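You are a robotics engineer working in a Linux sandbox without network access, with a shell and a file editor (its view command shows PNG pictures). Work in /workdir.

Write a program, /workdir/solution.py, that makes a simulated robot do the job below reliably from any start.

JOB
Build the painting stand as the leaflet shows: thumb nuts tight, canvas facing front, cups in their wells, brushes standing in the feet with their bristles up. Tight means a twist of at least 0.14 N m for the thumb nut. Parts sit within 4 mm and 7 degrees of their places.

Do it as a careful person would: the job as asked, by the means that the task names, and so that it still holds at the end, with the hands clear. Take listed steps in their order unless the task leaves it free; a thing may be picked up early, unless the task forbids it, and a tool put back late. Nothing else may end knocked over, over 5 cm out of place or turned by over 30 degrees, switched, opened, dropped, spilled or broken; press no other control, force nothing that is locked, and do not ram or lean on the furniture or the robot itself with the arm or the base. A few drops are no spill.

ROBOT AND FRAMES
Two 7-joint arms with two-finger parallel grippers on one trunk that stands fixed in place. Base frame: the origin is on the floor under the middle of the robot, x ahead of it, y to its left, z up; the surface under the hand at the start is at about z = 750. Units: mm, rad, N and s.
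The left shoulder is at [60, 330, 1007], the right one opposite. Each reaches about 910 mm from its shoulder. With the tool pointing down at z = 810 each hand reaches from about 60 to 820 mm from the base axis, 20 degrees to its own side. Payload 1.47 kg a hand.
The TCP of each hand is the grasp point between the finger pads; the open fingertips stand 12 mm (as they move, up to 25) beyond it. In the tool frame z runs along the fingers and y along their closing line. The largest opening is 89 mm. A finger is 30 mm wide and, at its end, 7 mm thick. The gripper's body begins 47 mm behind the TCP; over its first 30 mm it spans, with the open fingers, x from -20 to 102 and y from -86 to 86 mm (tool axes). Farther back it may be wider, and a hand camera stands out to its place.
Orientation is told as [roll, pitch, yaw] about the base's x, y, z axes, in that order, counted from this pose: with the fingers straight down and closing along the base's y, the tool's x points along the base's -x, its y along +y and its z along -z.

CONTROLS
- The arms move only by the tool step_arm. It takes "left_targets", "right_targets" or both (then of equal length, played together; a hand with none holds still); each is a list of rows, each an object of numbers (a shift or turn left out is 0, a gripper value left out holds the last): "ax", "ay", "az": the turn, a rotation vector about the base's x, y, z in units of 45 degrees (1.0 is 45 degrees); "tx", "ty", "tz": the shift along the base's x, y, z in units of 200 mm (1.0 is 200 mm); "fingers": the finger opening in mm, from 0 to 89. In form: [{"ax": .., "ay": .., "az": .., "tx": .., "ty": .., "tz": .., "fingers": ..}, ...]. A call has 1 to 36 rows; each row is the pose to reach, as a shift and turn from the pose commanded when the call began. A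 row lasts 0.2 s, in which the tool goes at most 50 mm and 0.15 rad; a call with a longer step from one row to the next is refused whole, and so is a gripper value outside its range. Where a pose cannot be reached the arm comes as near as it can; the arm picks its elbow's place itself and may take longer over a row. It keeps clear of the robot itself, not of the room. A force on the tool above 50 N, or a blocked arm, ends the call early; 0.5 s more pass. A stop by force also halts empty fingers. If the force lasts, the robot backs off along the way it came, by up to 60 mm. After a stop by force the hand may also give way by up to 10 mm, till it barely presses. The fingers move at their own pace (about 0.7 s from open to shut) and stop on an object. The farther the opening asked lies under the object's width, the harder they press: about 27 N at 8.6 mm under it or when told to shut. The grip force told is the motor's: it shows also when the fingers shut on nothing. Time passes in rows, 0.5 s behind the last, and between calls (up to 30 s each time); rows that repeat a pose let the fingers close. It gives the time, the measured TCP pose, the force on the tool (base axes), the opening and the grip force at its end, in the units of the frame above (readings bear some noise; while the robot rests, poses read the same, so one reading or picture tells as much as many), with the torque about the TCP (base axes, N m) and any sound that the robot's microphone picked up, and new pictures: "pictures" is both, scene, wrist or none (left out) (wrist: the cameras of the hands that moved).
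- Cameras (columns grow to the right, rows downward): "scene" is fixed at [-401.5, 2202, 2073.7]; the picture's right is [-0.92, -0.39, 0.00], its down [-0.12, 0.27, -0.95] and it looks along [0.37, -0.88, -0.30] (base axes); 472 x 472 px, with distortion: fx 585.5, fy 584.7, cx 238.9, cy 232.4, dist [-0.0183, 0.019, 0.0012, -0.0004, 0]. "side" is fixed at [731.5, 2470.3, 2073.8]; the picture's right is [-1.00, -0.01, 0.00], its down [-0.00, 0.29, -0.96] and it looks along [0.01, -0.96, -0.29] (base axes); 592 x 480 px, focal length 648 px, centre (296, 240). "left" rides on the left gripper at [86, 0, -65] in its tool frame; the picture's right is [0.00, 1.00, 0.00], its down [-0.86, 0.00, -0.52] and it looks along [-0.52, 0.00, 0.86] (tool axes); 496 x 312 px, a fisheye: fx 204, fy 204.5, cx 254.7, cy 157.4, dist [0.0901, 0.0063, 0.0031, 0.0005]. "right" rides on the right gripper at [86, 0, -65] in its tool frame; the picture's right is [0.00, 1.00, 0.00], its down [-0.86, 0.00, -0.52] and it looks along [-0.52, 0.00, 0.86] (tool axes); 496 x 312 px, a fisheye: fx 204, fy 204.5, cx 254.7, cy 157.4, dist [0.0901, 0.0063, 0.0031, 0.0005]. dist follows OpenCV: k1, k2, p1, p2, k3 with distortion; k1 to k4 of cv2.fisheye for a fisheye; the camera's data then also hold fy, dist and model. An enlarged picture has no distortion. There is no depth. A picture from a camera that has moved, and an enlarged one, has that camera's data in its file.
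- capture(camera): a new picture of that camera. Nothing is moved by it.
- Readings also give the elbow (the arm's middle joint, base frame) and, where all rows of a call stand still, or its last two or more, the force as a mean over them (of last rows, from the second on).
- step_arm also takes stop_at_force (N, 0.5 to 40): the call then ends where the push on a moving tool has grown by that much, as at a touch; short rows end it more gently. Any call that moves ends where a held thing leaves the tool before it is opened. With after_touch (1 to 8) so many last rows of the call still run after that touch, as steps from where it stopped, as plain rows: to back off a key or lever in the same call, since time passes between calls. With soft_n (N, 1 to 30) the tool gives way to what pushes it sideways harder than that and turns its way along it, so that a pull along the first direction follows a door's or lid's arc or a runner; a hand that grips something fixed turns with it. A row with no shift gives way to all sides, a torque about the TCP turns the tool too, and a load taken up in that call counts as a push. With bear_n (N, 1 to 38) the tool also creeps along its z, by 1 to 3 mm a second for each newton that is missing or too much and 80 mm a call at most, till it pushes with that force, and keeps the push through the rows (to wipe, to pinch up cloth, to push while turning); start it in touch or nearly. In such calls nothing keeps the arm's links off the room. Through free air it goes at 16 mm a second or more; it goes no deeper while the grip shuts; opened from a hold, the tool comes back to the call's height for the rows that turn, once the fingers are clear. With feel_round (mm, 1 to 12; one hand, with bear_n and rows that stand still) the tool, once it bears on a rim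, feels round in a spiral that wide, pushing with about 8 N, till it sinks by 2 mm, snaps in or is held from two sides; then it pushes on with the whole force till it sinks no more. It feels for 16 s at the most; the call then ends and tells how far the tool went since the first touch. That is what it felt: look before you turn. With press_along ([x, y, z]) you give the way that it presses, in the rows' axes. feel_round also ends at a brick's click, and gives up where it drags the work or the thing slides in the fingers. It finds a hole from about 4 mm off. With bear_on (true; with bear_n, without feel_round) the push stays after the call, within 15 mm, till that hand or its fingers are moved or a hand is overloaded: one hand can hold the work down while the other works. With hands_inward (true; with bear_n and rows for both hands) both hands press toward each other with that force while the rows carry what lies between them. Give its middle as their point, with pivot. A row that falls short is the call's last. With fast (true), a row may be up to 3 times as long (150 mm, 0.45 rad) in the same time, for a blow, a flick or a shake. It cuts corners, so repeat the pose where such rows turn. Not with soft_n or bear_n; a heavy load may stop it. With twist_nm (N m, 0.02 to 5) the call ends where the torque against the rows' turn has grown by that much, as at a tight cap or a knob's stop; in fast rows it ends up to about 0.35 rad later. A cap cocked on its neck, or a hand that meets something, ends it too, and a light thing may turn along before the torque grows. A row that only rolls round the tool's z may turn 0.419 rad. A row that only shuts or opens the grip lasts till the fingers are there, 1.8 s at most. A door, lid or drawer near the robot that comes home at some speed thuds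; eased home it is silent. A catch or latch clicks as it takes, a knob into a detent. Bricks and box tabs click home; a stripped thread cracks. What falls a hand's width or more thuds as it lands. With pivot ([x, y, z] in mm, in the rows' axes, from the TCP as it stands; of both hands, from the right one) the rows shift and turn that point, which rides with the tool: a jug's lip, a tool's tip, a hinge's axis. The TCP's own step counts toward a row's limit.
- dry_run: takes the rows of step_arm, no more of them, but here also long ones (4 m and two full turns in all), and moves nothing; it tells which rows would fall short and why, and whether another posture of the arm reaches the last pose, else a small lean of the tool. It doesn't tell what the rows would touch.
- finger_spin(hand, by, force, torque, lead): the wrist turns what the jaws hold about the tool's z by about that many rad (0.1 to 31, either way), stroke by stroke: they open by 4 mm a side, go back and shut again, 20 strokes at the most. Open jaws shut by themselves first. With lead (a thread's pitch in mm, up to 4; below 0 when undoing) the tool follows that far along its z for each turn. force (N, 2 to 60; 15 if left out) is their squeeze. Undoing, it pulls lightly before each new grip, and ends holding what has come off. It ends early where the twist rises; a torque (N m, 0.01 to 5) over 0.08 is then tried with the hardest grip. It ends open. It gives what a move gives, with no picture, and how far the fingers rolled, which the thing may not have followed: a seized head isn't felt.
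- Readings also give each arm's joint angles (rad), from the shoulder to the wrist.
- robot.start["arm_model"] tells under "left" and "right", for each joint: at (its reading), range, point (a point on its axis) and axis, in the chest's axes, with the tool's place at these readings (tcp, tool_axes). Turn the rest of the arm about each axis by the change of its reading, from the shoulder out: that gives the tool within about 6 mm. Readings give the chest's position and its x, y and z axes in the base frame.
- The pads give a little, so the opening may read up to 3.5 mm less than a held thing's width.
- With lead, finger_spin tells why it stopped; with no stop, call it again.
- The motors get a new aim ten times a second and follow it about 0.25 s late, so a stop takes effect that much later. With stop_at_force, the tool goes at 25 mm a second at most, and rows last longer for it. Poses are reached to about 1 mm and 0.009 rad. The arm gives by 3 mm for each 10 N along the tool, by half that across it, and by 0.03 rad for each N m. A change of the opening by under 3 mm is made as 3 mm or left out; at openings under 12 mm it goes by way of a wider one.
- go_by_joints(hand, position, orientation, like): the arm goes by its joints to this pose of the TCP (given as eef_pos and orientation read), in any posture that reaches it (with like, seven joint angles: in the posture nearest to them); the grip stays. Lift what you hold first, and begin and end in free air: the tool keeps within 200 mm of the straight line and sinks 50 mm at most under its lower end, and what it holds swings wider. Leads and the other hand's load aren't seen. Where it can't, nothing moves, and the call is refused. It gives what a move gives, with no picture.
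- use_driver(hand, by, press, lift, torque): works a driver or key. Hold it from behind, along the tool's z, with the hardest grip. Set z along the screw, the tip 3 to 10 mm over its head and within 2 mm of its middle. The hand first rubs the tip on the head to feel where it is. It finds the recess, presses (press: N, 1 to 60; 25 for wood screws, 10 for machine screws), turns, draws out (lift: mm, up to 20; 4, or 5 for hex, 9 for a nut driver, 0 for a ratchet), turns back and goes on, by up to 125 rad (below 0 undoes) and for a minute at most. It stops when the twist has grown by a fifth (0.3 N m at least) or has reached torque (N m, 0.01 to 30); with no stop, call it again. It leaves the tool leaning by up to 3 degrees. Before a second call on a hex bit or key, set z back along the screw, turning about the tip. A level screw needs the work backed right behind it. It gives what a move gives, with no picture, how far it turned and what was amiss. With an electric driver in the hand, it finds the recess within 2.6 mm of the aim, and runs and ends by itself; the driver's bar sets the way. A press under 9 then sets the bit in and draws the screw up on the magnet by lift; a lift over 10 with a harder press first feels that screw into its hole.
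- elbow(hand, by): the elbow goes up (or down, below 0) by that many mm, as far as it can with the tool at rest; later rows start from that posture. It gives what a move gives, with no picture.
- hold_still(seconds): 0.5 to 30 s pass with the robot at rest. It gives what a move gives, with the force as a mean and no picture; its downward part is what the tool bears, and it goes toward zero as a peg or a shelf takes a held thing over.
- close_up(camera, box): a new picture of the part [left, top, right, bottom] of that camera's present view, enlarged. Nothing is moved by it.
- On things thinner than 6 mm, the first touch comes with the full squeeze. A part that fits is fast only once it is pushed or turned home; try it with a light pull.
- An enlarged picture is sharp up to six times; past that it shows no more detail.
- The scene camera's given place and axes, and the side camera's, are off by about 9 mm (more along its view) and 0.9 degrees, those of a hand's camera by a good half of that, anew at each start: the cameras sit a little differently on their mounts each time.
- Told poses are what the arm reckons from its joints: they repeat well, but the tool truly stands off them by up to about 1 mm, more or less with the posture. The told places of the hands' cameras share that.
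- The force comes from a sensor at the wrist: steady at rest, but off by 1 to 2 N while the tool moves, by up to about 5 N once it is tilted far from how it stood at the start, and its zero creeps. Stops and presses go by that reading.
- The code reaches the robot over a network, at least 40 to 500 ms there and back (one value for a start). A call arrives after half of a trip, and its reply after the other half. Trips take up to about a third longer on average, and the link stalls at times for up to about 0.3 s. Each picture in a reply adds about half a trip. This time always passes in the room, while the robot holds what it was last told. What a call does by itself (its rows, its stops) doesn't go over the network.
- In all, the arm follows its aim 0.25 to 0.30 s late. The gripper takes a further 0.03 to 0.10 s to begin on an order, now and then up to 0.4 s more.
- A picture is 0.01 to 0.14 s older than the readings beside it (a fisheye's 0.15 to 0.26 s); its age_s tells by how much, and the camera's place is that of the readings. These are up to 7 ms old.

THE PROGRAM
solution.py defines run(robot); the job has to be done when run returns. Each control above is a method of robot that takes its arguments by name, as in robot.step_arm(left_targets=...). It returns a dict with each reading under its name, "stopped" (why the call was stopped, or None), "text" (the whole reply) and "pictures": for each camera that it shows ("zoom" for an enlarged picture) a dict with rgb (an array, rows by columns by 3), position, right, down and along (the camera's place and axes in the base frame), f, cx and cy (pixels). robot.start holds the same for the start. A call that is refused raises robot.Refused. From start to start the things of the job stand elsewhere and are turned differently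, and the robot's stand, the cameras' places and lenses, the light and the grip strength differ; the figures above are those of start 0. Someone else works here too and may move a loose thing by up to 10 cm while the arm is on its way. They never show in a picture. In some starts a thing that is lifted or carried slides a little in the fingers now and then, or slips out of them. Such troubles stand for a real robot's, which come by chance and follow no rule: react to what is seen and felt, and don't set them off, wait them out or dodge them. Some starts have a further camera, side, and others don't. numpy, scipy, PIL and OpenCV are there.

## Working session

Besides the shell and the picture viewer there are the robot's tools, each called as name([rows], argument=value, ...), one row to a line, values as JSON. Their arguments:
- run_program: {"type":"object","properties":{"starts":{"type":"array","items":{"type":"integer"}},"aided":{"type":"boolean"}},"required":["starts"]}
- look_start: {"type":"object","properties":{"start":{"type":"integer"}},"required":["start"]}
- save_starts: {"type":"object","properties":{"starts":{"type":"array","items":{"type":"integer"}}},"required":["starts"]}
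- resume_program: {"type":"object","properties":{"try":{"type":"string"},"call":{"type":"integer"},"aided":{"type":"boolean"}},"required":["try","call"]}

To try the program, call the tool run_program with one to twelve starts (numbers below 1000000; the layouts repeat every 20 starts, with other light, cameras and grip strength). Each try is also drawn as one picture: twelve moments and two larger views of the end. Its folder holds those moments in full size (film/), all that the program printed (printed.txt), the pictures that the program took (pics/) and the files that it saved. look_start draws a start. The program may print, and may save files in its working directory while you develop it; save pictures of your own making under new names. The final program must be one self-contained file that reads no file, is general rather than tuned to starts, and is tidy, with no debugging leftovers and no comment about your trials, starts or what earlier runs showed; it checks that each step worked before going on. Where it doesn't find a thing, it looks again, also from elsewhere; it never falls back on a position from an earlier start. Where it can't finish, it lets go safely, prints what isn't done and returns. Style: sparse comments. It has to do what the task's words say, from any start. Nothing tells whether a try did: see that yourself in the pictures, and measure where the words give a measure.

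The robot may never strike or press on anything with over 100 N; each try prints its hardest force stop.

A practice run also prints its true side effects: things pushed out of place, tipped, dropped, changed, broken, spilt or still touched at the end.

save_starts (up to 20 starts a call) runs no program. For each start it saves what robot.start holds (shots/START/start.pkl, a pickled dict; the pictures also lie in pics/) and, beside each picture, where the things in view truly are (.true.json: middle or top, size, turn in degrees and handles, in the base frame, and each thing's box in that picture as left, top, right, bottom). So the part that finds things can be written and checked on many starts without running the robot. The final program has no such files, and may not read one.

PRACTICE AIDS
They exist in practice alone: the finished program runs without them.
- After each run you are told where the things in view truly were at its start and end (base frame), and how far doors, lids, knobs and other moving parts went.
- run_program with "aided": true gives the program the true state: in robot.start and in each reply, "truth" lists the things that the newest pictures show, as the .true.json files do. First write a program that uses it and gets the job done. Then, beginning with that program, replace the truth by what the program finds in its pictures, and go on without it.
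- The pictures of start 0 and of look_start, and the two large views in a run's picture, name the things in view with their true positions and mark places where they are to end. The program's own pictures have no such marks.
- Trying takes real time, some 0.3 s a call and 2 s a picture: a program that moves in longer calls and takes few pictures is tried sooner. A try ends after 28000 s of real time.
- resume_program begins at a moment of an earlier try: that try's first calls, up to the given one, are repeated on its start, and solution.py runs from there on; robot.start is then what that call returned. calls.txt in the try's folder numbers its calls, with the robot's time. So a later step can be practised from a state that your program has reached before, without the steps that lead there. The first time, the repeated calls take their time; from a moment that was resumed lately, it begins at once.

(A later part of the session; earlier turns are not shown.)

```bash
cd /workdir; cat src/60_look.py src/70_act.py
```

```text
# ---------------------------------------------------------------- looking

class Rig:
    """The robot and what it knows of the room."""

    def __init__(self, robot):
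        self.robot = robot
        self.arms = [Arm(self, name, robot.start) for name in HANDS]
        self.parts, self.beam, self.props = [], None, Boxes()
        self.fixed = self.hiding = self.middle = None

    def furnish(self, clutter=0.0):
        """Sets out the board, the jig and the leaflet's easel around the beam, and unknown things up to that height."""
        self.middle = self.beam.place.copy()
        easel = Boxes.spans(((0, 60), (-235, 335), (0, 320))).at(pose((158, 0, -BOARD), turn(27 * DEG * Y)))
        around = Boxes.spans(((-127, 127), (-416, 426), (-30, 0)), ((-31, 31), (-47, 47), (-5, 12)),
                             ((-25, 25), (-127, 127), (-5, 12)), ((160, 380), (-235, 335), (-30, 0)),
                             ((230, 380), (-235, 335), (-30, 110)), ((-2000, 2000), (-2000, 2000), (-500, clutter - BOARD)))
        trunk = Boxes.spans(((-80, 60), (-70, 70), (700, 1560)), *[((-10, 130), (y - 70, y + 70), (700, 1000)) for y in (-330, 330)])
        level = pose(self.middle, turn(turn_of(self.beam.T)[2] * Z))
        self.fixed = (around + easel).at(level) + trunk
        self.hiding = Boxes.spans(*[span for s in (-1, 1) for span in (((s * 25, s * 30), (-45, 45), (-5, 11)),
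                                                                       ((-24, 24), (s * 121, s * 126), (-5, 11)))],
                                  ((-126, 126), (-415, 425), (-30, -1.5))).at(level)

    def ground(self, spot):
        """The height of the board or the table there."""
        x, y = apply(inv(self.beam.T), np.r_[spot[:2], self.middle[2]])[:2]
        return self.middle[2] - (0 if abs(x) < 127 and -416 < y < 426 else BOARD)

    def blind(self, *parts):
        """What can hide these parts."""
        return Boxes.join([self.hiding] + [p.kind.opaque.at(p.T) for p in self.parts if p not in parts])


TABLE, BOARD, CLUTTER, LEVEL = 750.0, 12.0, 112.0, 1e-5


def open_up(arm):
    """Opens the empty hand as far as there is room, which clears its camera's view."""
    boxes = Room(arm).boxes
    for opening in () if arm.load else (OPEN, 60.0, 40.0):
        if opening > arm.width + 8 and hand_boxes(opening).at(arm.T).gap(boxes) > 5:
            arm.grip(opening)


def park(arm):
    spot = np.array([300, 400 * arm.side, arm.rig.middle[2] + 330])
    if norm(arm.T[:3, 3] - spot) < 30:
        return
    poses = np.array([pose(spot, turn(t * DEG * Z) @ TOOL_DOWN) for t in (0, 60, -60, 120, -120)])
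    q, cost = reachable(arm, poses, Room(arm), arm.q)
    travel(arm, q.reshape(-1, 7)[(cost + 2 * strides(q, arm.q)).argmin()])
    open_up(arm)


def visit(arm, postures):
    """Goes to the first of the postures that a way leads to; tells whether there was one."""
    for q in itertools.islice(postures, 3):
        try:
            travel(arm, q)
            return True
        except NoWay:
            pass
    return False


def camera_axes(azimuth, elevation, roll=0, dip=0):
    """Of a camera that looks from that side and height (degrees), rolled and dipped."""
    a, e = azimuth * DEG, elevation * DEG
    along = -np.array([np.cos(e) * np.cos(a), np.cos(e) * np.sin(a), np.sin(e)])
    right = unit(cross(Z, along))
    return np.c_[right, cross(along, right), along] @ turn(roll * DEG * Z) @ turn(dip * DEG * X), along


def look_from(arm, cameras):
    """Puts the camera at one of these poses, by choice an early one; tells whether it could."""
    room = Room(arm)
    q, cost = reachable(arm, np.array(cameras) @ inv(CAMERA), room, arm.q)
    q, cost = q.reshape(-1, 7), (cost + strides(q, arm.q) + np.arange(len(q))[:, None]).ravel()
    cost[room.gaps(q, arm.boxes) < 30] = np.inf
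    return visit(arm, (q[k] for k in np.argsort(cost) if np.isfinite(cost[k])))


def find_beam(rig):
    """Finds the base beam; gives the arm that saw it best."""
    for spot in (None, (330, 200), (450, 130), (250, 300)):
        found = []
        for arm in rig.arms:
            if spot:
                arm.move(raised(arm.aim, max(TABLE + 380 - arm.aim[2, 3], 0)))
                arm.move(pose((spot[0], spot[1] * arm.side, TABLE + 380), TOOL_DOWN))
            view = arm.whole_view()
            for _, T in Chart([view], TABLE + BOARD + 14, (250, -400), (850, 400)).suggest(KIT['beam'], Z, lambda _: TABLE + BOARD, 4):
                T = T @ spin(np.pi * Z) if T[0, 0] < 0 else T
                beam, *ledges = [settled(KIT[name], T @ F, [view], Boxes(), 9, None, (12, 12, 2, 0.01, 0.01, 0.1)) for name, F in
                                 (('beam', np.eye(4)), ('ledge', pose(7 * Z)), ('ledge', pose(7 * Z, turn(np.pi * Z))))]
                if beam.score > max(0.7, *(ledge.score for ledge in ledges)):
                    found.append((beam.worth, pose(np.r_[beam.T[:2, 3], TABLE + BOARD], turn(turn_of(beam.T)[2] * Z)), arm))
        dev.log('beam', [(round(float(w)), T[:3, 3].round().tolist(), a.name) for w, T, a in found])
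        if found:
            _, T, arm = max(found, key=lambda f: f[0])
            rig.beam = Part(KIT['beam'], T)
            rig.beam.built = True
            rig.parts.append(rig.beam)
            rig.furnish(CLUTTER)
            return arm
    raise Trouble('the base beam is not in sight')


def calibrate(arm):
    """Finds how the camera sits on its mount and how it tints, from views of the beam from many sides."""
    rig = arm.rig
    beam, views = rig.beam, []
    halves = [Boxes.spans(((-24, 24), y, (0, BEAM_TOP))).corners() for y in ((-120, 0), (0, 120))]
    park(arm.other)
    for azimuth, *others in ((180, 85, 0, -20), (180, 35, 0, 0), (110, 40, 0, 0), (90, 88, 0, -20), (180, 70, 180, 0)):
        axes, along = camera_axes(arm.side * azimuth, *others)
        if look_from(arm, [pose(apply(beam.T, BEAM_TOP * Z) - far * along, axes) for far in (210, 250, 290)]):
            views += arm.close_ups(*[apply(beam.T, half) for half in halves])
            body = Body(beam.kind, beam.T, (8, 8, 1, LEVEL, LEVEL, 0.02))
            fit([body], views, rig.blind(beam), 12 if len(views) < 7 else 5, mounts=True)
            beam.T = body.T
            dev.log('calibrate', arm.name, twist_between(np.eye(4), arm.eye.mount) * dev.K, beam.place, body.score)
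    top = apply(beam.T, [(x, y, BEAM_TOP) for x in (-17, -12, 12, 17) for y in range(-80, 81, 10)])
    rgb = np.concatenate([view.sample(uv[view.inside(uv)][None])[0] for view in views
                          for uv in [view.project(top)] if view.inside(uv).any()] + [np.zeros((0, 3))])
    if (rgb[:, 0] < 240).sum() > 20:
        arm.eye.tint = np.median(chroma(rgb[rgb[:, 0] < 240], PAINTS['beech']), 1)
    body = Body(beam.kind, raised(beam.T, TABLE + BOARD - beam.place[2]), (8, 8, 0.5, LEVEL, LEVEL, 0.02))
    traces = fit([body], views, rig.blind(beam), 1.5, (0.4, 0.001), True)
    dev.draw('calibrate', traces, views)
    dev.log('calibrated', arm.name, twist_between(np.eye(4), arm.eye.mount) * dev.K, body.T[:3, 3], turn_of(body.T) * 1e3, body.score, arm.eye.tint)
    if len(views) < 6 or body.score < 0.6:
        raise Trouble(f'the {arm.name} camera could not be lined up on the base beam')
    beam.T = beam.home = body.T
    rig.furnish(CLUTTER)


def overlook(arm, spot):
    """Views of the table around the spot from straight above; none if the arm can't get there."""
    above = np.r_[spot[:2], arm.rig.middle[2]]
    cameras = [pose(above + shift, camera_axes(180 + yaw * arm.side, 89, 0, -18)[0])
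               for shift in ((-20, 0, 430), (-60, 0, 400), (-120, 40 * arm.side, 380)) for yaw in (0, 25)]
    if not look_from(arm, cameras):
        return []
    arm.rest()
    return [arm.zoom(np.array([arm.lens['cx'] + column, row]), 60) for column in (-112, 0, 112) for row in (60, 172)]


def around(spot, radius):
    return spot + radius * np.r_[np.eye(3), -np.eye(3)]


def nearest_first(rig, spot):
    return sorted(rig.arms, key=lambda arm: norm(arm.chain.point[0] - spot))


def search(rig, kinds, spots):
    """Looks from above at one spot after another till parts of all these kinds are found; gives the kinds still missing."""
    kinds, sights = list(kinds), []
    for group in spots:
        for spot in group:
            for arm in nearest_first(rig, spot):
                park(arm.other)
                sights.append(overlook(arm, spot))
                if sights[-1]:
                    break
        dev.keep('survey', (rig, sights))
        for body in recognise(kinds, sights, rig):
            part = Part(body.shape, body.T)
            part.found_at(body)
            rig.parts.append(part)
            kinds.remove(part.kind)
            dev.log('found', part.kind.name, part.place, body.T[2, :3], body.score, body.lead / body.count, part.flat, part.sure)
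            if body.flat and apply(body.T, part.kind.solid.corners())[:, 2].min() > rig.middle[2] + part.kind.perch - 3:
                rig.props += part.kind.props_at(part.T)
        if not kinds:
            break
    return kinds


def whole_table(rig):
    return [[rig.middle + (x, y, 0) for x, y in group] for group in (
        ((0, 130), (0, 390), (0, -130), (0, -390)), ((170, -220), (170, -430)), ((170, 430), (-110, 250), (-110, -250)))]


def close_looks(rig, part, count=2):
    """Close-ups of a part from sides that show its outline and its holes."""
    spot, views, ways = part.place.copy(), [], []
    eyes = spot + sphere_of_eyes((35, 55, 80), (150 + 0.6 * norm(part.kind.high),))
    rims = apply(part.T, part.kind.table[part.kind.table[:, 13] > 0, :3])
    cost = np.zeros(len(eyes))
    for spots, radius in ((spot[None], 999), (rims, 1.5)) if len(rims) else ((spot[None], 999),):
        seen = in_sight(part, spots, radius, eyes, rig.blind(part))
        cost -= np.log((seen + 1) / (seen.max() + 1))
    if part.kind.name == 'canvas':
        cost += 2 * unit(eyes - spot) @ part.T[:3, 0]
    for arm in nearest_first(rig, spot):
        if len(ways) < count:
            park(arm.other)
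        while len(ways) < count:
            sameness = sum(4 * np.maximum(unit(eyes - spot) @ way - 0.6, 0) for way in ways)
            if not visit(arm, vantages(arm, spot, eyes, cost + sameness, Room(arm), part.boxes.corners())):
                break
            views += arm.close_ups(np.r_[part.boxes.corners(), around(spot, 35)])
            ways.append(unit(apply(arm.T, CAMERA[:3, 3]) - spot))
    return views


def inspect(rig, part):
    """Takes a close look at how a loose part lies; tells whether it is there."""
    views, blind = close_looks(rig, part), rig.blind(part)
    body = best_pose(part.kind, part.T, views, blind, (0.8, 0.003), True)
    body = grounded(body, views, blind, (0.8, 0.003), rig.ground)
    dev.draw('inspect', body.traces, views)
    dev.log('inspect', part.kind.name, twist_between(part.T, body.T) * dev.K, body.score, body.lead / (body.count + 1), body.flat)
    if body.score > LIKELY:
        part.found_at(body)
        part.sure = part.inspected = True
    return body.score > LIKELY


# ---------------------------------------------------------------- handling

SWAY = 1.5, 0.005


class Lost(Trouble):
    """A part is not where it was thought to be."""

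    def __init__(self, part, how):
        super().__init__(f'the {part.kind.name} {how}')
        self.part = part


def check_grip(plan):
    arm = plan.arm
    if arm.width < plan.shut + 2:
        arm.load = None
        raise Lost(plan.part, 'is not between the fingers')


def take(plan):
    """Looks at the part once more from just before it, grips it and lifts it."""
    arm, part, rig = plan.arm, plan.part, plan.arm.rig
    park(arm.other)
    travel(arm, plan.pick)
    open_up(arm)
    touch = apply(plan.start @ plan.grasp, tip_of(plan.width) * Z)
    views = arm.close_ups(np.r_[part.boxes.corners(), around(touch, 30)], around(touch, 22))
    sigma = (3, 3, 0.2, 0.001, 0.001, 0.03) if part.flat else (3, 3, 2, 0.03, 0.03, 0.03)
    body = Body(part.kind, plan.start, sigma, shaded=True)
    body.traces = fit([body], views, rig.blind(part) + part.kind.props_at(plan.start), 5)
    dev.draw('take', body.traces, views)
    dev.keep('take', (plan, views))
    dev.log('take', part.kind.name, twist_between(plan.start, body.T) * dev.K, body.score)
    if body.score < (0.35 if part.inspected else 0.6):
        part.sure = False
        raise Lost(part, 'is not where it was') if part.inspected or body.score < 0.3 else Trouble(f'the {part.kind.name} lies askew')
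    part.T = plan.start = body.T
    at = part.T @ plan.grasp
    if hand_boxes(opening_for(plan.width)).at(at).gap(Room(arm, [part]).things) < -0.7:
        raise Trouble(f'there is no room to grip the {part.kind.name} there')
    arm.rows([pose(plan.pick_way) @ at] * 2, fingers=opening_for(plan.width))
    arm.move(pose(0.4 * plan.pick_way) @ at, 12)
    stopped = arm.move(at, stop_at_force=7)
    dev.log('down', stopped and stopped[:20], twist_between(at, arm.T) * dev.K, arm.force)
    part.sure = part.inspected = False
    if norm(arm.T[:3, 3] - at[:3, 3]) > 2.5:
        arm.move(pose(plan.pick_way) @ at)
        raise Trouble(f'the fingers met something on their way to the {part.kind.name}')
    arm.grip(plan.shut)
    dev.log('gripped', arm.width, arm.force, arm.torque)
    if not plan.shut + 2 < arm.width < plan.width + 2.5:
        arm.grip(max(arm.width, plan.width) + 10)
        arm.move(pose(plan.pick_way) @ at)
        raise Trouble(f'the fingers did not close on the {part.kind.name} as they should')
    arm.load, arm.hold = part, inv(arm.T) @ part.T
    arm.hold[1, 3] = inv(plan.grasp)[1, 3]
    stopped = arm.move(raised(arm.aim, part.lift), 15)
    part.lift, part.flat = LIFT, False
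    dev.log('lifted', stopped, arm.width, arm.force, arm.torque)
    check_grip(plan)


def watch(arm, hosts, spots, postures):
    """Brings the other hand's camera to where it shows the spots best; tells whether it could."""
    rig, other = arm.rig, arm.other
    spot = spots.mean(0)
    eyes = spot + sphere_of_eyes((15, 30, 48), np.array([160, 230]) + 0.3 * norm(spots - spot).max())
    room = Room(other, postures=postures)
    eyes = eyes[room.boxes.distance(eyes).min(1) > 35]
    hand = hand_boxes(arm.width).at(arm.T)
    cost = norm(eyes - spot) / 150 + 0.001 * norm(eyes - other.chain.point[0])
    for group in ([arm.load], hosts):
        seen = sum(in_sight(p, spots, 30, eyes, rig.blind(p) + hand) for p in group)
        cost -= 1.5 * np.log((seen + 1) / (seen.max() + 1))
    own = unit(spot - apply(arm.T, CAMERA[:3, 3]))
    ways = unit(spot - eyes)
    cost += 2 * (ways @ own) ** 2 + 1.5 * (unit(ways[:, :2]) @ own[:2]) ** 2
    return visit(other, vantages(other, spot, eyes, cost, room, spots))


def both_views(arm, groups, watched):
    views = arm.close_ups(*groups)
    if arm.station:
        arm.station.firm = True
    if watched:
        views += arm.other.close_ups(*groups)
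        if arm.other.station:
            arm.other.station.firm = False
            arm.other.station.blind = blind_boxes(arm.other.width).at(arm.other.T) + hand_boxes(arm.width).at(arm.T)
    return views


def fit_with(rig, spots, shape, T, sigma, axes, views, blind, reach, firmly):
    """Fits a part together with the built parts near the spots, each of which is tied to those that it sits on.
    If firmly, the part stays at T till the rest has settled. Gives its body, and theirs by part."""
    parts = [p for p in rig.parts if p.built and p.boxes.distance(spots).min() < 70]
    for part in parts:
        parts += [host for host in part.hosts if host not in parts]
    stand = {p: Body(p.kind, p.T, p.kind.play, shaded=True) for p in parts}
    for part, body in stand.items():
        body.ties = [(stand[host], inv(host.home) @ part.home) for host in part.hosts] or [(None, part.home)]
    blind = rig.blind(*blind, *parts)
    if firmly:
        fit([Body(shape, T, 0.004 * np.array(sigma), axes, True), *stand.values()], views, blind, reach, SWAY)
    body = Body(shape, T, sigma, axes, True)
    body.traces = fit([body, *stand.values()], views, blind, 1.3 if firmly else reach, SWAY)
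    body.worth += 0.02 * firmly * body.count
    return body, stand


def shift_stand(rig, stand):
    """Takes these built parts to be where they were seen, and the others to sit as they should."""
    for part in sorted((p for p in rig.parts if p.built), key=lambda p: bool(p.hosts)):
        move = rig.beam.T @ inv(rig.beam.home) if part.hosts else np.eye(4)
        part.T = stand[part].T if part in stand else move @ part.home


def measure(arm, spots, watched, reach):
    """Finds how the held part sits in the fingers and where the stand is near the spots; tells whether it saw the part."""
    rig, part = arm.rig, arm.load
    groups = [around(spot, 22) for spot in spots] + [np.r_[part.boxes.corners(), around(spots.mean(0), 60)]]
    views = both_views(arm, groups, watched)
    dev.keep('measure', (arm, spots, views, reach))
    shape = part.kind.scaled((arm.width / 16, 1, 1)) if part.kind.name == 'canvas' else part.kind
    play = (1, 0.2, 1, 0.002, 0.02, 0.002), arm.T[:3, :3]
    fits = [fit_with(rig, spots, shape, part.T, *play, views, [part], reach, True)]
    if fits[0][0].score < 0.88:
        fits.append(fit_with(rig, spots, shape, part.T, *play, views, [part], max(reach, 4), False))
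    if max(held.score for held, _ in fits) < 0.72:
        pads = arm.T @ pose((tip_of(arm.width) - 10) * Z)
        slides = [pose((x, 0, z)) for x in (0, -7, 7) for z in (0, -7, 7)] + [spin(t * Y) for t in (-0.4, -0.2, -0.08, 0.08, 0.2, 0.4)]
        rivals = [Body(shape, pads @ slide @ inv(pads) @ part.T, *play, True) for slide in slides]
        for rival in rivals:
            fit([rival], views, rig.blind(part), 6)
        fits.append(fit_with(rig, spots, shape, max(rivals, key=lambda b: b.worth).T, *play, views, [part], 3, False))
        fits[-1][0].worth -= 0.04 * fits[-1][0].count
    held, stand = max(fits, key=lambda f: f[0].worth)
    dev.draw('measure', held.traces, views, len(groups))
    dev.log('measure', [round(float(f[0].score), 2) for f in fits], *[f'{p.kind.name} {(twist_between(p.T, b.T) * dev.K).round(1)} {b.score:.2f}' for p, b in [(part, held), *stand.items()]], (views[-1].station.sway * dev.K).round(1) if watched else '')
    shift_stand(rig, stand)
    if held.score > 0.4:
        part.T, arm.hold = held.T, inv(arm.T) @ held.T
    return held.score > 0.4


def sink(arm, depth, marks, force):
    """Lowers the tool by the depth or till it meets something, slowly near the marks where it may."""
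    steps = [0.0]
    while steps[-1] < depth:
        free = min((mark - 3.5 - steps[-1] for mark in marks if mark + 3.5 > steps[-1]), default=0)
        steps.append(min(steps[-1] + np.clip(free, 0.8, 10), depth))
    arm.rest()
    return arm.rows([raised(arm.aim, -step) for step in steps[1:]], stop_at_force=force)


def wiggle(arm, radius, force):
    """Leans lightly on the held part while it circles."""
    rows = [pose(radius * min((k + 2) / 10, 1) * np.array([np.cos(1.1 * k), np.sin(1.1 * k), 0])) @ arm.aim for k in range(14)]
    arm.rows(rows + [arm.aim] * 2, bear_n=force, press_along=[0, 0, -1])


def let_go(plan):
    arm = plan.arm
    if arm.width < opening_for(plan.width) - 3:
        arm.grip(opening_for(plan.width))
    arm.load = None
    arm.move(pose(plan.put_way) @ arm.aim, 12)
    open_up(arm)


def free_spots(rig, part, T):
    """Poses like T at which the part would rest on a clear piece of the board, the handiest first."""
    others = Boxes.join([rig.props] + [p.boxes for p in rig.parts if p is not part])
    flat = laid_flat(part.kind, T, rig.middle[2])
    poses = np.array([pose(np.r_[rig.middle[:2] + (x, y) - flat[:2, 3], 0]) @ flat
                      for x in range(-100, 101, 20) for y in range(-380, 381, 20)])
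    corners = placed(part.kind.solid, poses).corners().reshape(len(poses), -1, 3)[..., :2] - rig.middle[:2]
    gaps = gaps_at(part.kind.solid, poses, others, 60).min(1)
    cost = norm(poses[:, :2, 3] - (450, 0)) / 6 - gaps
    cost[(gaps < 14) | (np.abs(corners) > (118, 405)).any((1, 2))] = np.inf
    while np.isfinite(cost).any():
        best = poses[cost.argmin()]
        cost[norm(poses[:, :2, 3] - best[:2, 3]) < 50] = np.inf
        yield best


def set_down(plan):
    """Puts the held part on the board at the plan's goal."""
    arm, part, rig = plan.arm, plan.part, plan.arm.rig
    travel(arm, plan.put)
    check_grip(plan)
    measure(arm, part.place[None], False, 5)
    arm.move(raised(plan.goal, 6) @ inv(arm.hold))
    sink(arm, 9, [6], 3)
    let_go(plan)
    views = arm.close_ups(np.r_[part.boxes.corners(), around(part.place, 30)])
    body = settled(part.kind, laid_flat(part.kind, part.T, rig.middle[2]), views, rig.blind(part), 5, None, FLAT)
    dev.draw('set_down', body.traces, views)
    dev.log('set down', twist_between(plan.goal, body.T) * dev.K, body.score)
    part.T, part.flat, part.sure = body.T, True, body.score > 0.6


def put_aside(plan):
    """Takes the held part away from the stand and lays it on the board as it lay before."""
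    arm, part, rig = plan.arm, plan.part, plan.arm.rig
    check_grip(plan)
    if plan.stroke and norm(part.place[:2] - plan.goal[:2, 3]) < 30:
        arm.move(raised(arm.aim, max(plan.goal[2, 3] + plan.stroke + HOVER - part.place[2], 0)), 8)
    park(arm.other)
    room = Room(arm, [part], [])
    for drop, yaw in itertools.product((0, 6, 14), (0, 90, -90, 180)):
        for goal in itertools.islice(free_spots(rig, part, spin(yaw * DEG * Z) @ plan.start), 8):
            aside = Plan(arm, part, plan.start, inv(arm.hold), plan.width, raised(goal, drop), 0.0)
            if aside.can_put(room, arm.q):
                return set_down(aside)
    raise Trouble(f'there is no place to put the {part.kind.name} down')


def unload(plan):
    """Lowers the held part right where it is till it touches, and lets go."""
    arm = plan.arm
    sink(arm, 400, [500], 4)
    plan.put_way, plan.part.sure = 45 * unit(Z - arm.T[:3, 2]), False
    let_go(plan)


@functools.cache
def turns_needed(kind):
    """Per axis that can be up while the part stands, how many turns about the fingers' line bring it upright."""
    axes, size = np.r_[np.eye(3), -np.eye(3)], kind.high - kind.low
    lines = np.array([S[:3, axis] for S in kind.turns for axis, _ in kind.pinches])
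    steps = {k: 0 for k in range(6) if any(S[2, :3] @ axes[k] > 0.99 for S in kind.turns)}
    for step in (1, 2):
        for a, b in itertools.product(list(steps), range(6)):
            if axes[a] @ axes[b] == 0 and np.abs(lines @ cross(axes[a], axes[b])).max() > 0.99:
                steps.setdefault(b, step)
    return [(step, axes[k]) for k, step in steps.items() if np.delete(size, k % 3).min() > 0.1 * size[k % 3]]


def detour(rig, part, goal, stroke):
    """A plan to set the part down where and how it can be taken anew for its seat, or None."""
    lying = part.T
    for _, up in turns_needed(part.kind):
        if up @ lying[2, :3] < -0.5:
            continue
        top = lying[:3, :3] @ up
        T = spin(unit(cross(top, Z)) * angle(top, Z)) @ lying
        way = part.kind.way(T)
        spots = [free_spots(rig, part, spin((yaw * DEG - np.arctan2(way[1], way[0])) * Z) @ T)
                 for yaw in ((0,) if part.kind.round and abs(up[2]) else (90, 0, 270, 180, 45, 135))]
        for stop in itertools.islice(filter(lambda s: s is not None, itertools.chain(*itertools.zip_longest(*spots))), 12):
            part.T = stop
            onward = best_plan(rig, part, goal, stroke)
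            part.T = lying
            plan = onward and best_plan(rig, part, stop)
            if plan:
                return plan
    return None
```

```bash
cd /workdir; cat src/80_job.py dev.py build.py off.py sm.py
```

```text
# ---------------------------------------------------------------- the job

class Seat:
    """A place in the stand. Its part comes down into it from the first of the levels and can catch at each of them;
    it first meets its hosts at the spots."""

    def __init__(self, rig, title, place, hosts, levels, spots, push=5.0):
        self.rig, self.title, self.kind = rig, title, KIT[title.split()[-1]]
        self.place, self.hosts, self.levels, self.stroke = np.array(place, float), hosts, levels, levels[0]
        self.spots, self.push, self.part = np.array(spots, float), push, None

    @property
    def nominal(self):
        return self.rig.beam.home @ pose(self.place)

    @property
    def parts(self):
        return [host.part for host in self.hosts]

    def frame(self, lift=0.0):
        """The part's pose that far over the seat, as the hosts really stand."""
        entry = raised(self.nominal, self.stroke)
        spots = apply(entry, self.spots)
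        moves = [host.part.T @ inv(host.nominal) for host in self.hosts]
        real = np.array([apply(move, spot) for move, spot in zip(itertools.cycle(moves), spots)])
        yaw = turn_of(moves[0])[2]
        if len(moves) > 1:
            yaw = cross(unit(spots[0] - spots[1]), unit(real[0] - real[1]))[2]
        entry = nudged(entry, np.r_[0, 0, 0, 0, 0, 0 if self.kind.round else yaw])
        return pose((real - apply(entry, self.spots)).mean(0) + (lift - self.stroke) * Z) @ entry

    def height(self, part):
        return part.place[2] - self.frame()[2, 3]


def leaflet(rig):
    """The seats in the leaflet's order."""
    sides = {'left': 1, 'right': -1}
    base = Seat(rig, 'beam', (0, 0, 0), [], [0], [])
    base.part = rig.beam

    def pair(name, x, y, z, hosts, levels, spots, push):
        return [Seat(rig, f'{side} {name}', (x, s * y, z), [host], levels, spots, push)
                for (side, s), host in zip(sides.items(), hosts)]

    def on_posts(name, x, z, levels, bottom):
        return Seat(rig, name, (x, 0, z), posts, levels, [(-x, s * POST_Y, bottom) for s in sides.values()], 6)

    feet = pair('foot', 0, FOOT_Y, 13, [base] * 2, [32, 12], [(-24, 0, -13), (24, 0, -13)], 3.5)
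    posts = pair('post', 0, POST_Y, 117, [base] * 2, [26], [(0, 0, -111)], 5)
    blocks = pair('block', 0, POST_Y, 47, posts, [196, 174], [(0, 0, -15)], 6)
    ledge = on_posts('ledge', -5.5, 69, [166, 144], -7)
    canvas = Seat(rig, 'canvas', (-17, 0, 118), [ledge], [8], [(0, 66, -50), (0, -66, -50)], 4)
    clamp = on_posts('clamp', -12.5, 170, [65, 43, 5], -7)
    rail = on_posts('rail', 0, 212, [22], -6)
    mast = Seat(rig, 'mast', (0, 0, 132), [rail], [206, 165, 64, 20], [(0, 0, -120)], 5)
    washers = pair('washer', 0, POST_Y, 220, posts, [10], [(0, 0, -2)], 3)
    nuts = pair('nut', 0, POST_Y, 229.5, posts, [6], [(0, 0, -7.5)], 3)
    cups = pair('cup', -6, WELL_Y, 82, [ledge] * 2, [8], [(0, 0, -14)], 3.5)
    brushes = pair('brush', BRUSH_X, FOOT_Y, 75, feet, [16], [(0, 0, -65)], 3)
    return [*feet, *posts, *blocks, ledge, canvas, clamp, rail, mast, *washers, *nuts, *cups, *brushes]


OVER, TWIST, ATTEMPTS = 3.0, 0.22, 8


def line_up(plan, seat, lift, watched, reach):
    """Brings the held part to that height over its seat, as exactly as the arm allows."""
    arm, part = plan.arm, plan.part
    for _ in range(3):
        measure(arm, apply(raised(part.T, -2), seat.spots), watched, reach)
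        wanted, reach = seat.frame(lift), 1.5
        miss, askew_by = apply(wanted, seat.spots) - apply(part.T, seat.spots), twist_between(part.T, wanted)[3:]
        dev.log('off', miss.ravel(), askew_by * 1e3)
        if norm(miss[:, :2]).max() < 0.5 and norm(askew_by[:2 if part.kind.round else 3]) < 0.012:
            return
        arm.shift(wanted @ inv(arm.hold))
        check_grip(plan)


def bring_over(plan, seat):
    """Carries the part to just over its seat, with the other hand watching; tells whether that hand does."""
    arm, part = plan.arm, plan.part
    travel(arm, plan.put)
    check_grip(plan)
    measure(arm, apply(seat.frame(seat.stroke + HOVER / 2), seat.spots), False, 5)
    plan.goal, plan.grasp, way = seat.frame(), inv(arm.hold), plan.put_way
    seated = plan.goal @ plan.grasp
    if hand_boxes(arm.width).at(seated).gap(Room(arm).things) < -0.5:
        raise Trouble(f'the {part.kind.name} has slid too far in the fingers')
    arm.move(raised(seated, seat.stroke + HOVER / 2), 15)
    arm.move(raised(seated, seat.stroke + 5), 2, stop_at_force=4)
    path = arm.chain.follow(between(arm.T, seated) + between(seated, pose(way) @ seated), arm.q[None])[0][0]
    watched = watch(arm, seat.parts, apply(seat.frame(seat.stroke), seat.spots), [arm.q, *path])
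    dev.log('watched', watched, arm.other.T[:3, 3], arm.other.T[:3, 2])
    check_grip(plan)
    line_up(plan, seat, seat.stroke + 5, watched, 3)
    return watched


def push_home(plan, seat, watched):
    """Lowers the part into its seat; where it catches, it is circled, or looked at and set right.
    Tells whether it went all the way."""
    arm, part = plan.arm, plan.part
    home = seat.stroke - 1 if part.kind.name == 'nut' else 0
    best, fruitless = np.inf, 0
    while fruitless < 7:
        height = seat.height(part)
        stopped = sink(arm, height - home + OVER, [height - level for level in seat.levels + [home]], seat.push + fruitless // 2)
        check_grip(plan)
        left = seat.height(part) - home
        dev.log('descent', bool(stopped), 'left', left, arm.force, arm.torque)
        best, fruitless = min(best, left), 0 if left < best - 3 else fruitless + 1
        if left < 1.5 or fruitless > 1 and left < min(5, seat.stroke / 2):
            return left < 1.5
        if fruitless % 2 == 0:
            wiggle(arm, 1.1 + 0.2 * fruitless, seat.push)
            dev.log('wiggled', seat.height(part) - home, arm.force)
        else:
            arm.move(raised(arm.aim, 2.5))
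            line_up(plan, seat, seat.height(part), watched, 3)
    raise Trouble(f'the {seat.title} does not go in')


def tighten(plan, seat):
    arm = plan.arm
    park(arm.other)
    for _ in range(3):
        reply = arm.call('finger_spin', hand=arm.name, by=25.0, torque=TWIST, lead=1.0)
        arm.aim = arm.T.copy()
        dev.log('spun', reply['stopped'], seat.height(plan.part), arm.width, reply['text'][-700:], list(reply))
        if reply['stopped']:
            return
    raise Trouble(f'the {seat.title} does not get tight')


def sits_in(seat, part, views):
    """Whether the views show the part in its seat. If they show it near by, it is taken to be there."""
    rig = seat.rig
    spots, look = apply(seat.frame(), seat.spots), ((2, 2, 3, 0.02, 0.02, 0.02), None, views, [part])
    dev.keep('after', (seat, part, views))
    fits = [fit_with(rig, spots, part.kind, seat.frame(), *look, 3, True)]
    if fits[0][0].score < 0.85:
        fits += [fit_with(rig, spots, part.kind, T, *look, 6, False) for T in (seat.frame(), part.T)]
    body, stand = max(fits, key=lambda f: f[0].worth)
    dev.draw('after', body.traces, views)
    if body.score > 0.45:
        shift_stand(rig, stand)
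        part.T = body.T
    off = twist_between(seat.frame(), body.T)
    dev.log('after', seat.title, off * dev.K, [round(float(f[0].score), 2) for f in fits], [round(float(b.score), 2) for b in stand.values()], apply(inv(rig.beam.T), part.place))
    return body.score > 0.45 and norm(off[:2]) < 3 and -OVER < off[2] < 2.5 and norm(off[3:5 if part.kind.round else 6]) < 5 * DEG


def build_in(plan, seat):
    arm, part = plan.arm, plan.part
    watched = bring_over(plan, seat)
    home = push_home(plan, seat, watched)
    if part.kind.name == 'nut':
        tighten(plan, seat)
        watched = False
    let_go(plan)
    groups = np.r_[part.boxes.corners(), around(part.place, 35)], around(apply(part.T, seat.spots).mean(0), 45)
    if not (home and sits_in(seat, part, both_views(arm, groups, watched))
            or sits_in(seat, part, close_looks(seat.rig, part))):
        part.lift = max(LIFT, seat.stroke - seat.height(part) + HOVER)
        raise Trouble(f'the {seat.title} does not sit in its place')
    seat.part, part.built, part.home, part.hosts = part, True, seat.nominal, seat.parts
    shift_stand(seat.rig, {})


def find_again(rig, part):
    """Forgets where the part was and searches for it, beginning there."""
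    rig.parts.remove(part)
    near = np.clip(part.place, rig.middle - (110, 420, 0), rig.middle + (150, 420, 0))
    dev.log('search', part.kind.name, near)
    search(rig, [part.kind], [[near + 110 * Y, near - 110 * Y], *whole_table(rig)])


def loose_parts(rig, kind):
    """The loose parts of a kind, once it is sure how each of them lies."""
    for _ in range(4):
        parts = [p for p in rig.parts if p.kind is kind and not p.built]
        if not parts and search(rig, [kind], whole_table(rig)):
            break
        for part in parts:
            if not part.sure and not inspect(rig, part):
                find_again(rig, part)
        parts = [p for p in rig.parts if p.kind is kind and not p.built]
        if parts and all(p.sure for p in parts):
            return parts
    raise Trouble(f'no loose {kind.name} is to be found')


def fill(seat):
    """Builds a part into the seat, by way of the board if it has to be taken anew."""
    rig, trouble = seat.rig, None
    for _ in range(ATTEMPTS):
        plan = None
        try:
            parts = loose_parts(rig, seat.kind)
            direct = filter(None, [best_plan(rig, part, seat.frame(), seat.stroke) for part in parts])
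            plan = min(direct, key=lambda p: p.cost, default=None) or next(
                filter(None, (detour(rig, part, seat.frame(), seat.stroke) for part in parts)), None)
            if plan is None:
                parts[0].sure = False
                raise Trouble(f'the {seat.kind.name} can not be gripped where it lies')
            dev.log('plan', seat.kind.name, plan.arm.name, 'direct' if plan.stroke else 'DETOUR', 'cost', float(plan.cost), 'tip', apply(plan.grasp, tip_of(plan.width) * Z).round(), 'w', float(plan.width), 'pick z', (plan.start @ plan.grasp)[:3, 2], 'put z', (plan.goal @ plan.grasp)[:3, 2], 'x', (plan.goal @ plan.grasp)[:3, 0])
            take(plan)
            if plan.stroke:
                return build_in(plan, seat)
            set_down(plan)
        except Trouble as error:
            trouble = error
            print(f'{seat.title}: {trouble}')
            dev.log('TROUBLE', seat.title, trouble)
            recover(rig, plan, trouble)
    raise Trouble(f'the {seat.title} could not be built in: {trouble}')


def recover(rig, plan, trouble):
    """Gets the hands empty and clear, and finds a part that has got lost."""
    lost = isinstance(trouble, Lost)
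    if plan and not lost:
        plan.part.failed.append((plan.arm, plan.start @ plan.grasp))
    if plan and plan.arm.load:
        try:
            put_aside(plan)
        except Lost:
            lost = True
        except Trouble:
            unload(plan)
    for arm in rig.arms:
        open_up(arm)
        if isinstance(trouble, NoWay):
            with contextlib.suppress(NoWay):
                park(arm)
    if lost:
        find_again(rig, plan.part)


def run(robot):
    dev.robot = robot = dev.wrap(robot)
    rig, seats = Rig(robot), []
    try:
        first = find_beam(rig)
        seats = leaflet(rig)
        calibrate(first)
        calibrate(first.other)
        search(rig, STOCK, whole_table(rig))
        rig.furnish()
        for seat in seats:
            dev.log('=====', seat.title)
            fill(seat)
            dev.keep(seat.title.replace(' ', '_'), (rig, seats))
    except Trouble as trouble:
        print(f'Stopped: {trouble}.')
        dev.log('STOPPED', trouble)
    for arm in rig.arms:
        try:
            park(arm)
        except Trouble as trouble:
            print(f'Not parked: {trouble}.')
    undone = [seat.title for seat in seats if seat.part is None]
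    print('The stand is built.' if seats and not undone else f'Not done: {", ".join(undone) or "all of it"}.')
import pickle, time, os
from PIL import Image
np.set_printoptions(precision=2, suppress=True, linewidth=200)
class Dev:
    verbose = 0
    K = (1, 1, 1, 1e3, 1e3, 1e3)
    def __init__(s):
        s.calls = 0; s.clock = 0; s.n = 0; s.t0 = time.time(); s.file = 'log.txt'; s.text = ''
    def log(s, *a, level=0):
        if level > s.verbose: return
        t = ' '.join(('%.2f' % x if isinstance(x, float) else str(x)) for x in a)
        t = '[%d %.0fs c%.0f] %s' % (s.calls, s.clock, time.process_time(), t)
        if s.file is None: print(t)
        else: open(s.file, 'a').write(t + '\n')
    def wrap(s, robot):
        class R:
            start, Refused = robot.start, robot.Refused
            def __getattr__(r, name):
                def f(**k):
                    s.calls += 1
                    try: reply = getattr(robot, name)(**k)
                    except robot.Refused as e:
                        s.log('REFUSED', name, e, {a: np.round(b, 2).tolist() for a, b in k.items() if a in ('position', 'orientation', 'like')}); raise
                    s.clock = reply.get('clock', s.clock); s.text = reply.get('text', '')
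                    opts = {a: b for a, b in k.items() if not a.endswith('targets') and a not in ('like',)}
                    if s.file: open('texts.txt', 'a').write('#%d %s %s\n%s\n' % (s.calls, name, opts, s.text if name not in ('capture', 'close_up') else ''))
                    return reply
                return f
        return R()
    def draw(s, name, traces, views, cols=4):
        ims = []
        for v in views:
            im = np.ascontiguousarray(v.rgb).copy()
            for t in traces:
                if t.view is v:
                    m = t.misses()[0]; ok = ((np.abs(m) < np.maximum(1.3, .25 * t.scale)[:, None]) * t.merit).max(1) > 0.15
                    for (x, y), o in zip(v.project(apply(t.body.T, t.P)), ok):
                        cv2.circle(im, (int(x * 16), int(y * 16)), 16, (0, 255, 0) if o else (255, 0, 255), -1, cv2.LINE_AA, 4)
            ims.append(im[::-1, ::-1])
        if not ims: return
        cols = min(cols, len(ims)); h = max(i.shape[0] for i in ims)
        M = np.zeros((-(-len(ims) // cols) * h, cols * 496, 3), np.uint8)
        for k, i in enumerate(ims): M[k // cols * h:k // cols * h + i.shape[0], k % cols * 496:k % cols * 496 + i.shape[1]] = i
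        Image.fromarray(M).save('d%04d_%s.jpg' % (s.calls, name), quality=88)
    def keep(s, name, thing):
        class P(pickle.Pickler):
            def persistent_id(p, o):
                if isinstance(o, Kind): return ('kind', o.name)
                if isinstance(o, np.ndarray) and o.dtype == np.uint8 and o.ndim == 3: return ('jpg', cv2.imencode('.jpg', o[..., ::-1], [1, 97, cv2.IMWRITE_JPEG_SAMPLING_FACTOR, cv2.IMWRITE_JPEG_SAMPLING_FACTOR_444])[1].tobytes())
                if isinstance(o, Trace): return ('none', '')
                if type(o).__name__ == 'R': return ('robot', '')
                if isinstance(o, type) and globals().get(o.__name__) is o: return ('class', o.__name__)
        if s.file: P(open('k%04d_%s.pkl' % (s.calls, name), 'wb')).dump(thing)
    def load(s, path, robot=None):
        class U(pickle.Unpickler):
            def persistent_load(u, p): return None if p[0] == 'none' else np.ascontiguousarray(cv2.imdecode(np.frombuffer(p[1], np.uint8), 1)[..., ::-1]) if p[0] == 'jpg' else KIT[p[1]] if p[0] == 'kind' else globals()[p[1]] if p[0] == 'class' else robot
        return U(open(path, 'rb')).load()
dev = Dev()
OVER = 12
ATTEMPTS = 3
_fill = fill
def fill(seat):
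    if None in seat.parts: return dev.log('STOPPED', 'skipped')
    try: _fill(seat)
    except Trouble as t: dev.log('STOPPED', t)
"""python3 build.py [final | extra.py]"""
import sys,glob,re
arg=sys.argv[1] if len(sys.argv)>1 else ''
s=''.join(open(f).read() for f in sorted(glob.glob('/workdir/src/*.py')))
if arg=='final':
    s=''.join(l for l in s.splitlines(True) if not re.match(r'\s*dev\.',l))
else:
    s+='\n\n'+open('/workdir/dev.py').read()+('\n\n'+open(arg).read() if arg else '')
open(sys.argv[2] if len(sys.argv)>2 else '/workdir/solution.py','w').write(s)
import os,sys,types,json,glob
os.environ['OMP_NUM_THREADS']=os.environ['OPENBLAS_NUM_THREADS']='1'
os.system('python3 /workdir/build.py "" /tmp/sol%d.py'%os.getpid());exec(compile(open('/tmp/sol%d.py'%os.getpid()).read(),'/tmp/sol%d.py'%os.getpid(),'exec'))
dev.file=None
K=(1,1,1,1e3,1e3,1e3)
NAMES={'canvas clamp':'clamp','canvas ledge':'ledge','cross foot':'foot','head rail':'rail','height block':'block','middle mast':'mast','oil dipper cup':'cup','short detail brush':'brush','small landscape canvas':'canvas','thick washer':'washer','upright post':'post'}
def truth(i):
    seen={}
    for f in glob.glob(f'/workdir/shots/{i%20}/pics/*.true.json'):
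        for t in json.load(open(f))['things']: seen[(NAMES.get(t['name'],t['name']),tuple(t['centre']))]=t
    out=[(n,np.array(c,float)) for n,c in seen]
    b=[c for n,c in out if n=='ledge'][0]+(33,-295,-7)
    return out+[('beam',b),('brush',b+(-111,0,10))]
def offline(i): return Rig(types.SimpleNamespace(start=pickle.load(open(f'/workdir/shots/{i}/start.pkl','rb'))))
"""python3 sm.py RUN [from-seat]: compact summary of each start's log"""
import sys,glob,re
for d in sorted(glob.glob(f'runs/{int(sys.argv[1]):03d}_start*'),key=lambda d:int(d.split('start')[1])):
    if len(sys.argv)>3 and d.split('start')[1] not in sys.argv[3].split(','): continue
    out=[];cur=d[5:]+':';on=len(sys.argv)<3 or sys.argv[2]=='-';last=''
    for l in open(d+'/log.txt'):
        m=re.match(r'\[(\d+) (\d+)s c(\d+)\] (.*)',l)
        if not m: continue
        n,t,c,x=m.groups();w=x.split();last=f'end #{n} {t}s cpu{c}'
        f=lambda s:re.sub(r'\s+',' ',s).replace('[ ','[').replace(' ]',']')
        if w[0]=='=====':
            if on or not out: out.append(cur)
            cur=f' #{n} '+' '.join(w[1:])+':'; on=on or sys.argv[2] in x
        elif w[0]=='plan': cur+=f' {w[2][0].upper()}'+('-DETOUR' if 'DETOUR' in x else '')
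        elif w[0]=='take':
            if float(w[-1])<0.8: cur+=' take'+w[-1]
        elif w[0]=='down':
            if w[1]!='None': cur+=' DOWNSTOP'
        elif w[0]=='measure':
            s=re.search(r'\] (\d\.\d\d)',x[x.index(']')+1:]).group(1); cur+=' m' if float(s)>0.72 else ' m'+s[1:]
        elif w[0]=='watched':
            if w[1]!='True': cur+=' unwatched'
        elif w[0]=='descent': cur+=f' d{float(w[3]):.1f}'+('' if w[1]=='True' else '~')
        elif w[0]=='wiggled': cur+=f' w{float(w[1]):.1f}'
        elif w[0]=='after':
            v=[float(a) for a in re.search(r'\[(.*?)\]',x).group(1).split()];s=max(eval(re.findall(r'\[.*?\]',x)[1]))
            cur+=' ok' if max(map(abs,v[:3]))<1 and max(map(abs,v[3:5]))<30 and s>0.7 else ' after[%.1f %.1f %.1f|%.0f %.0f %.0f]%.2f'%(*v,s)
        elif w[0] in('TROUBLE','STOPPED','REFUSED'): cur+=f' <#{n} '+f(x)[:110].replace('TROUBLE ','')+'>'
        elif w[0] in('inspect','search','set'): cur+=' '+w[0]
        elif w[0]=='spun': cur+=' spun('+f(' '.join(w[1:]))[:int(60)]+')'
    print('\n'.join(out+[cur,'  '+last]))
```

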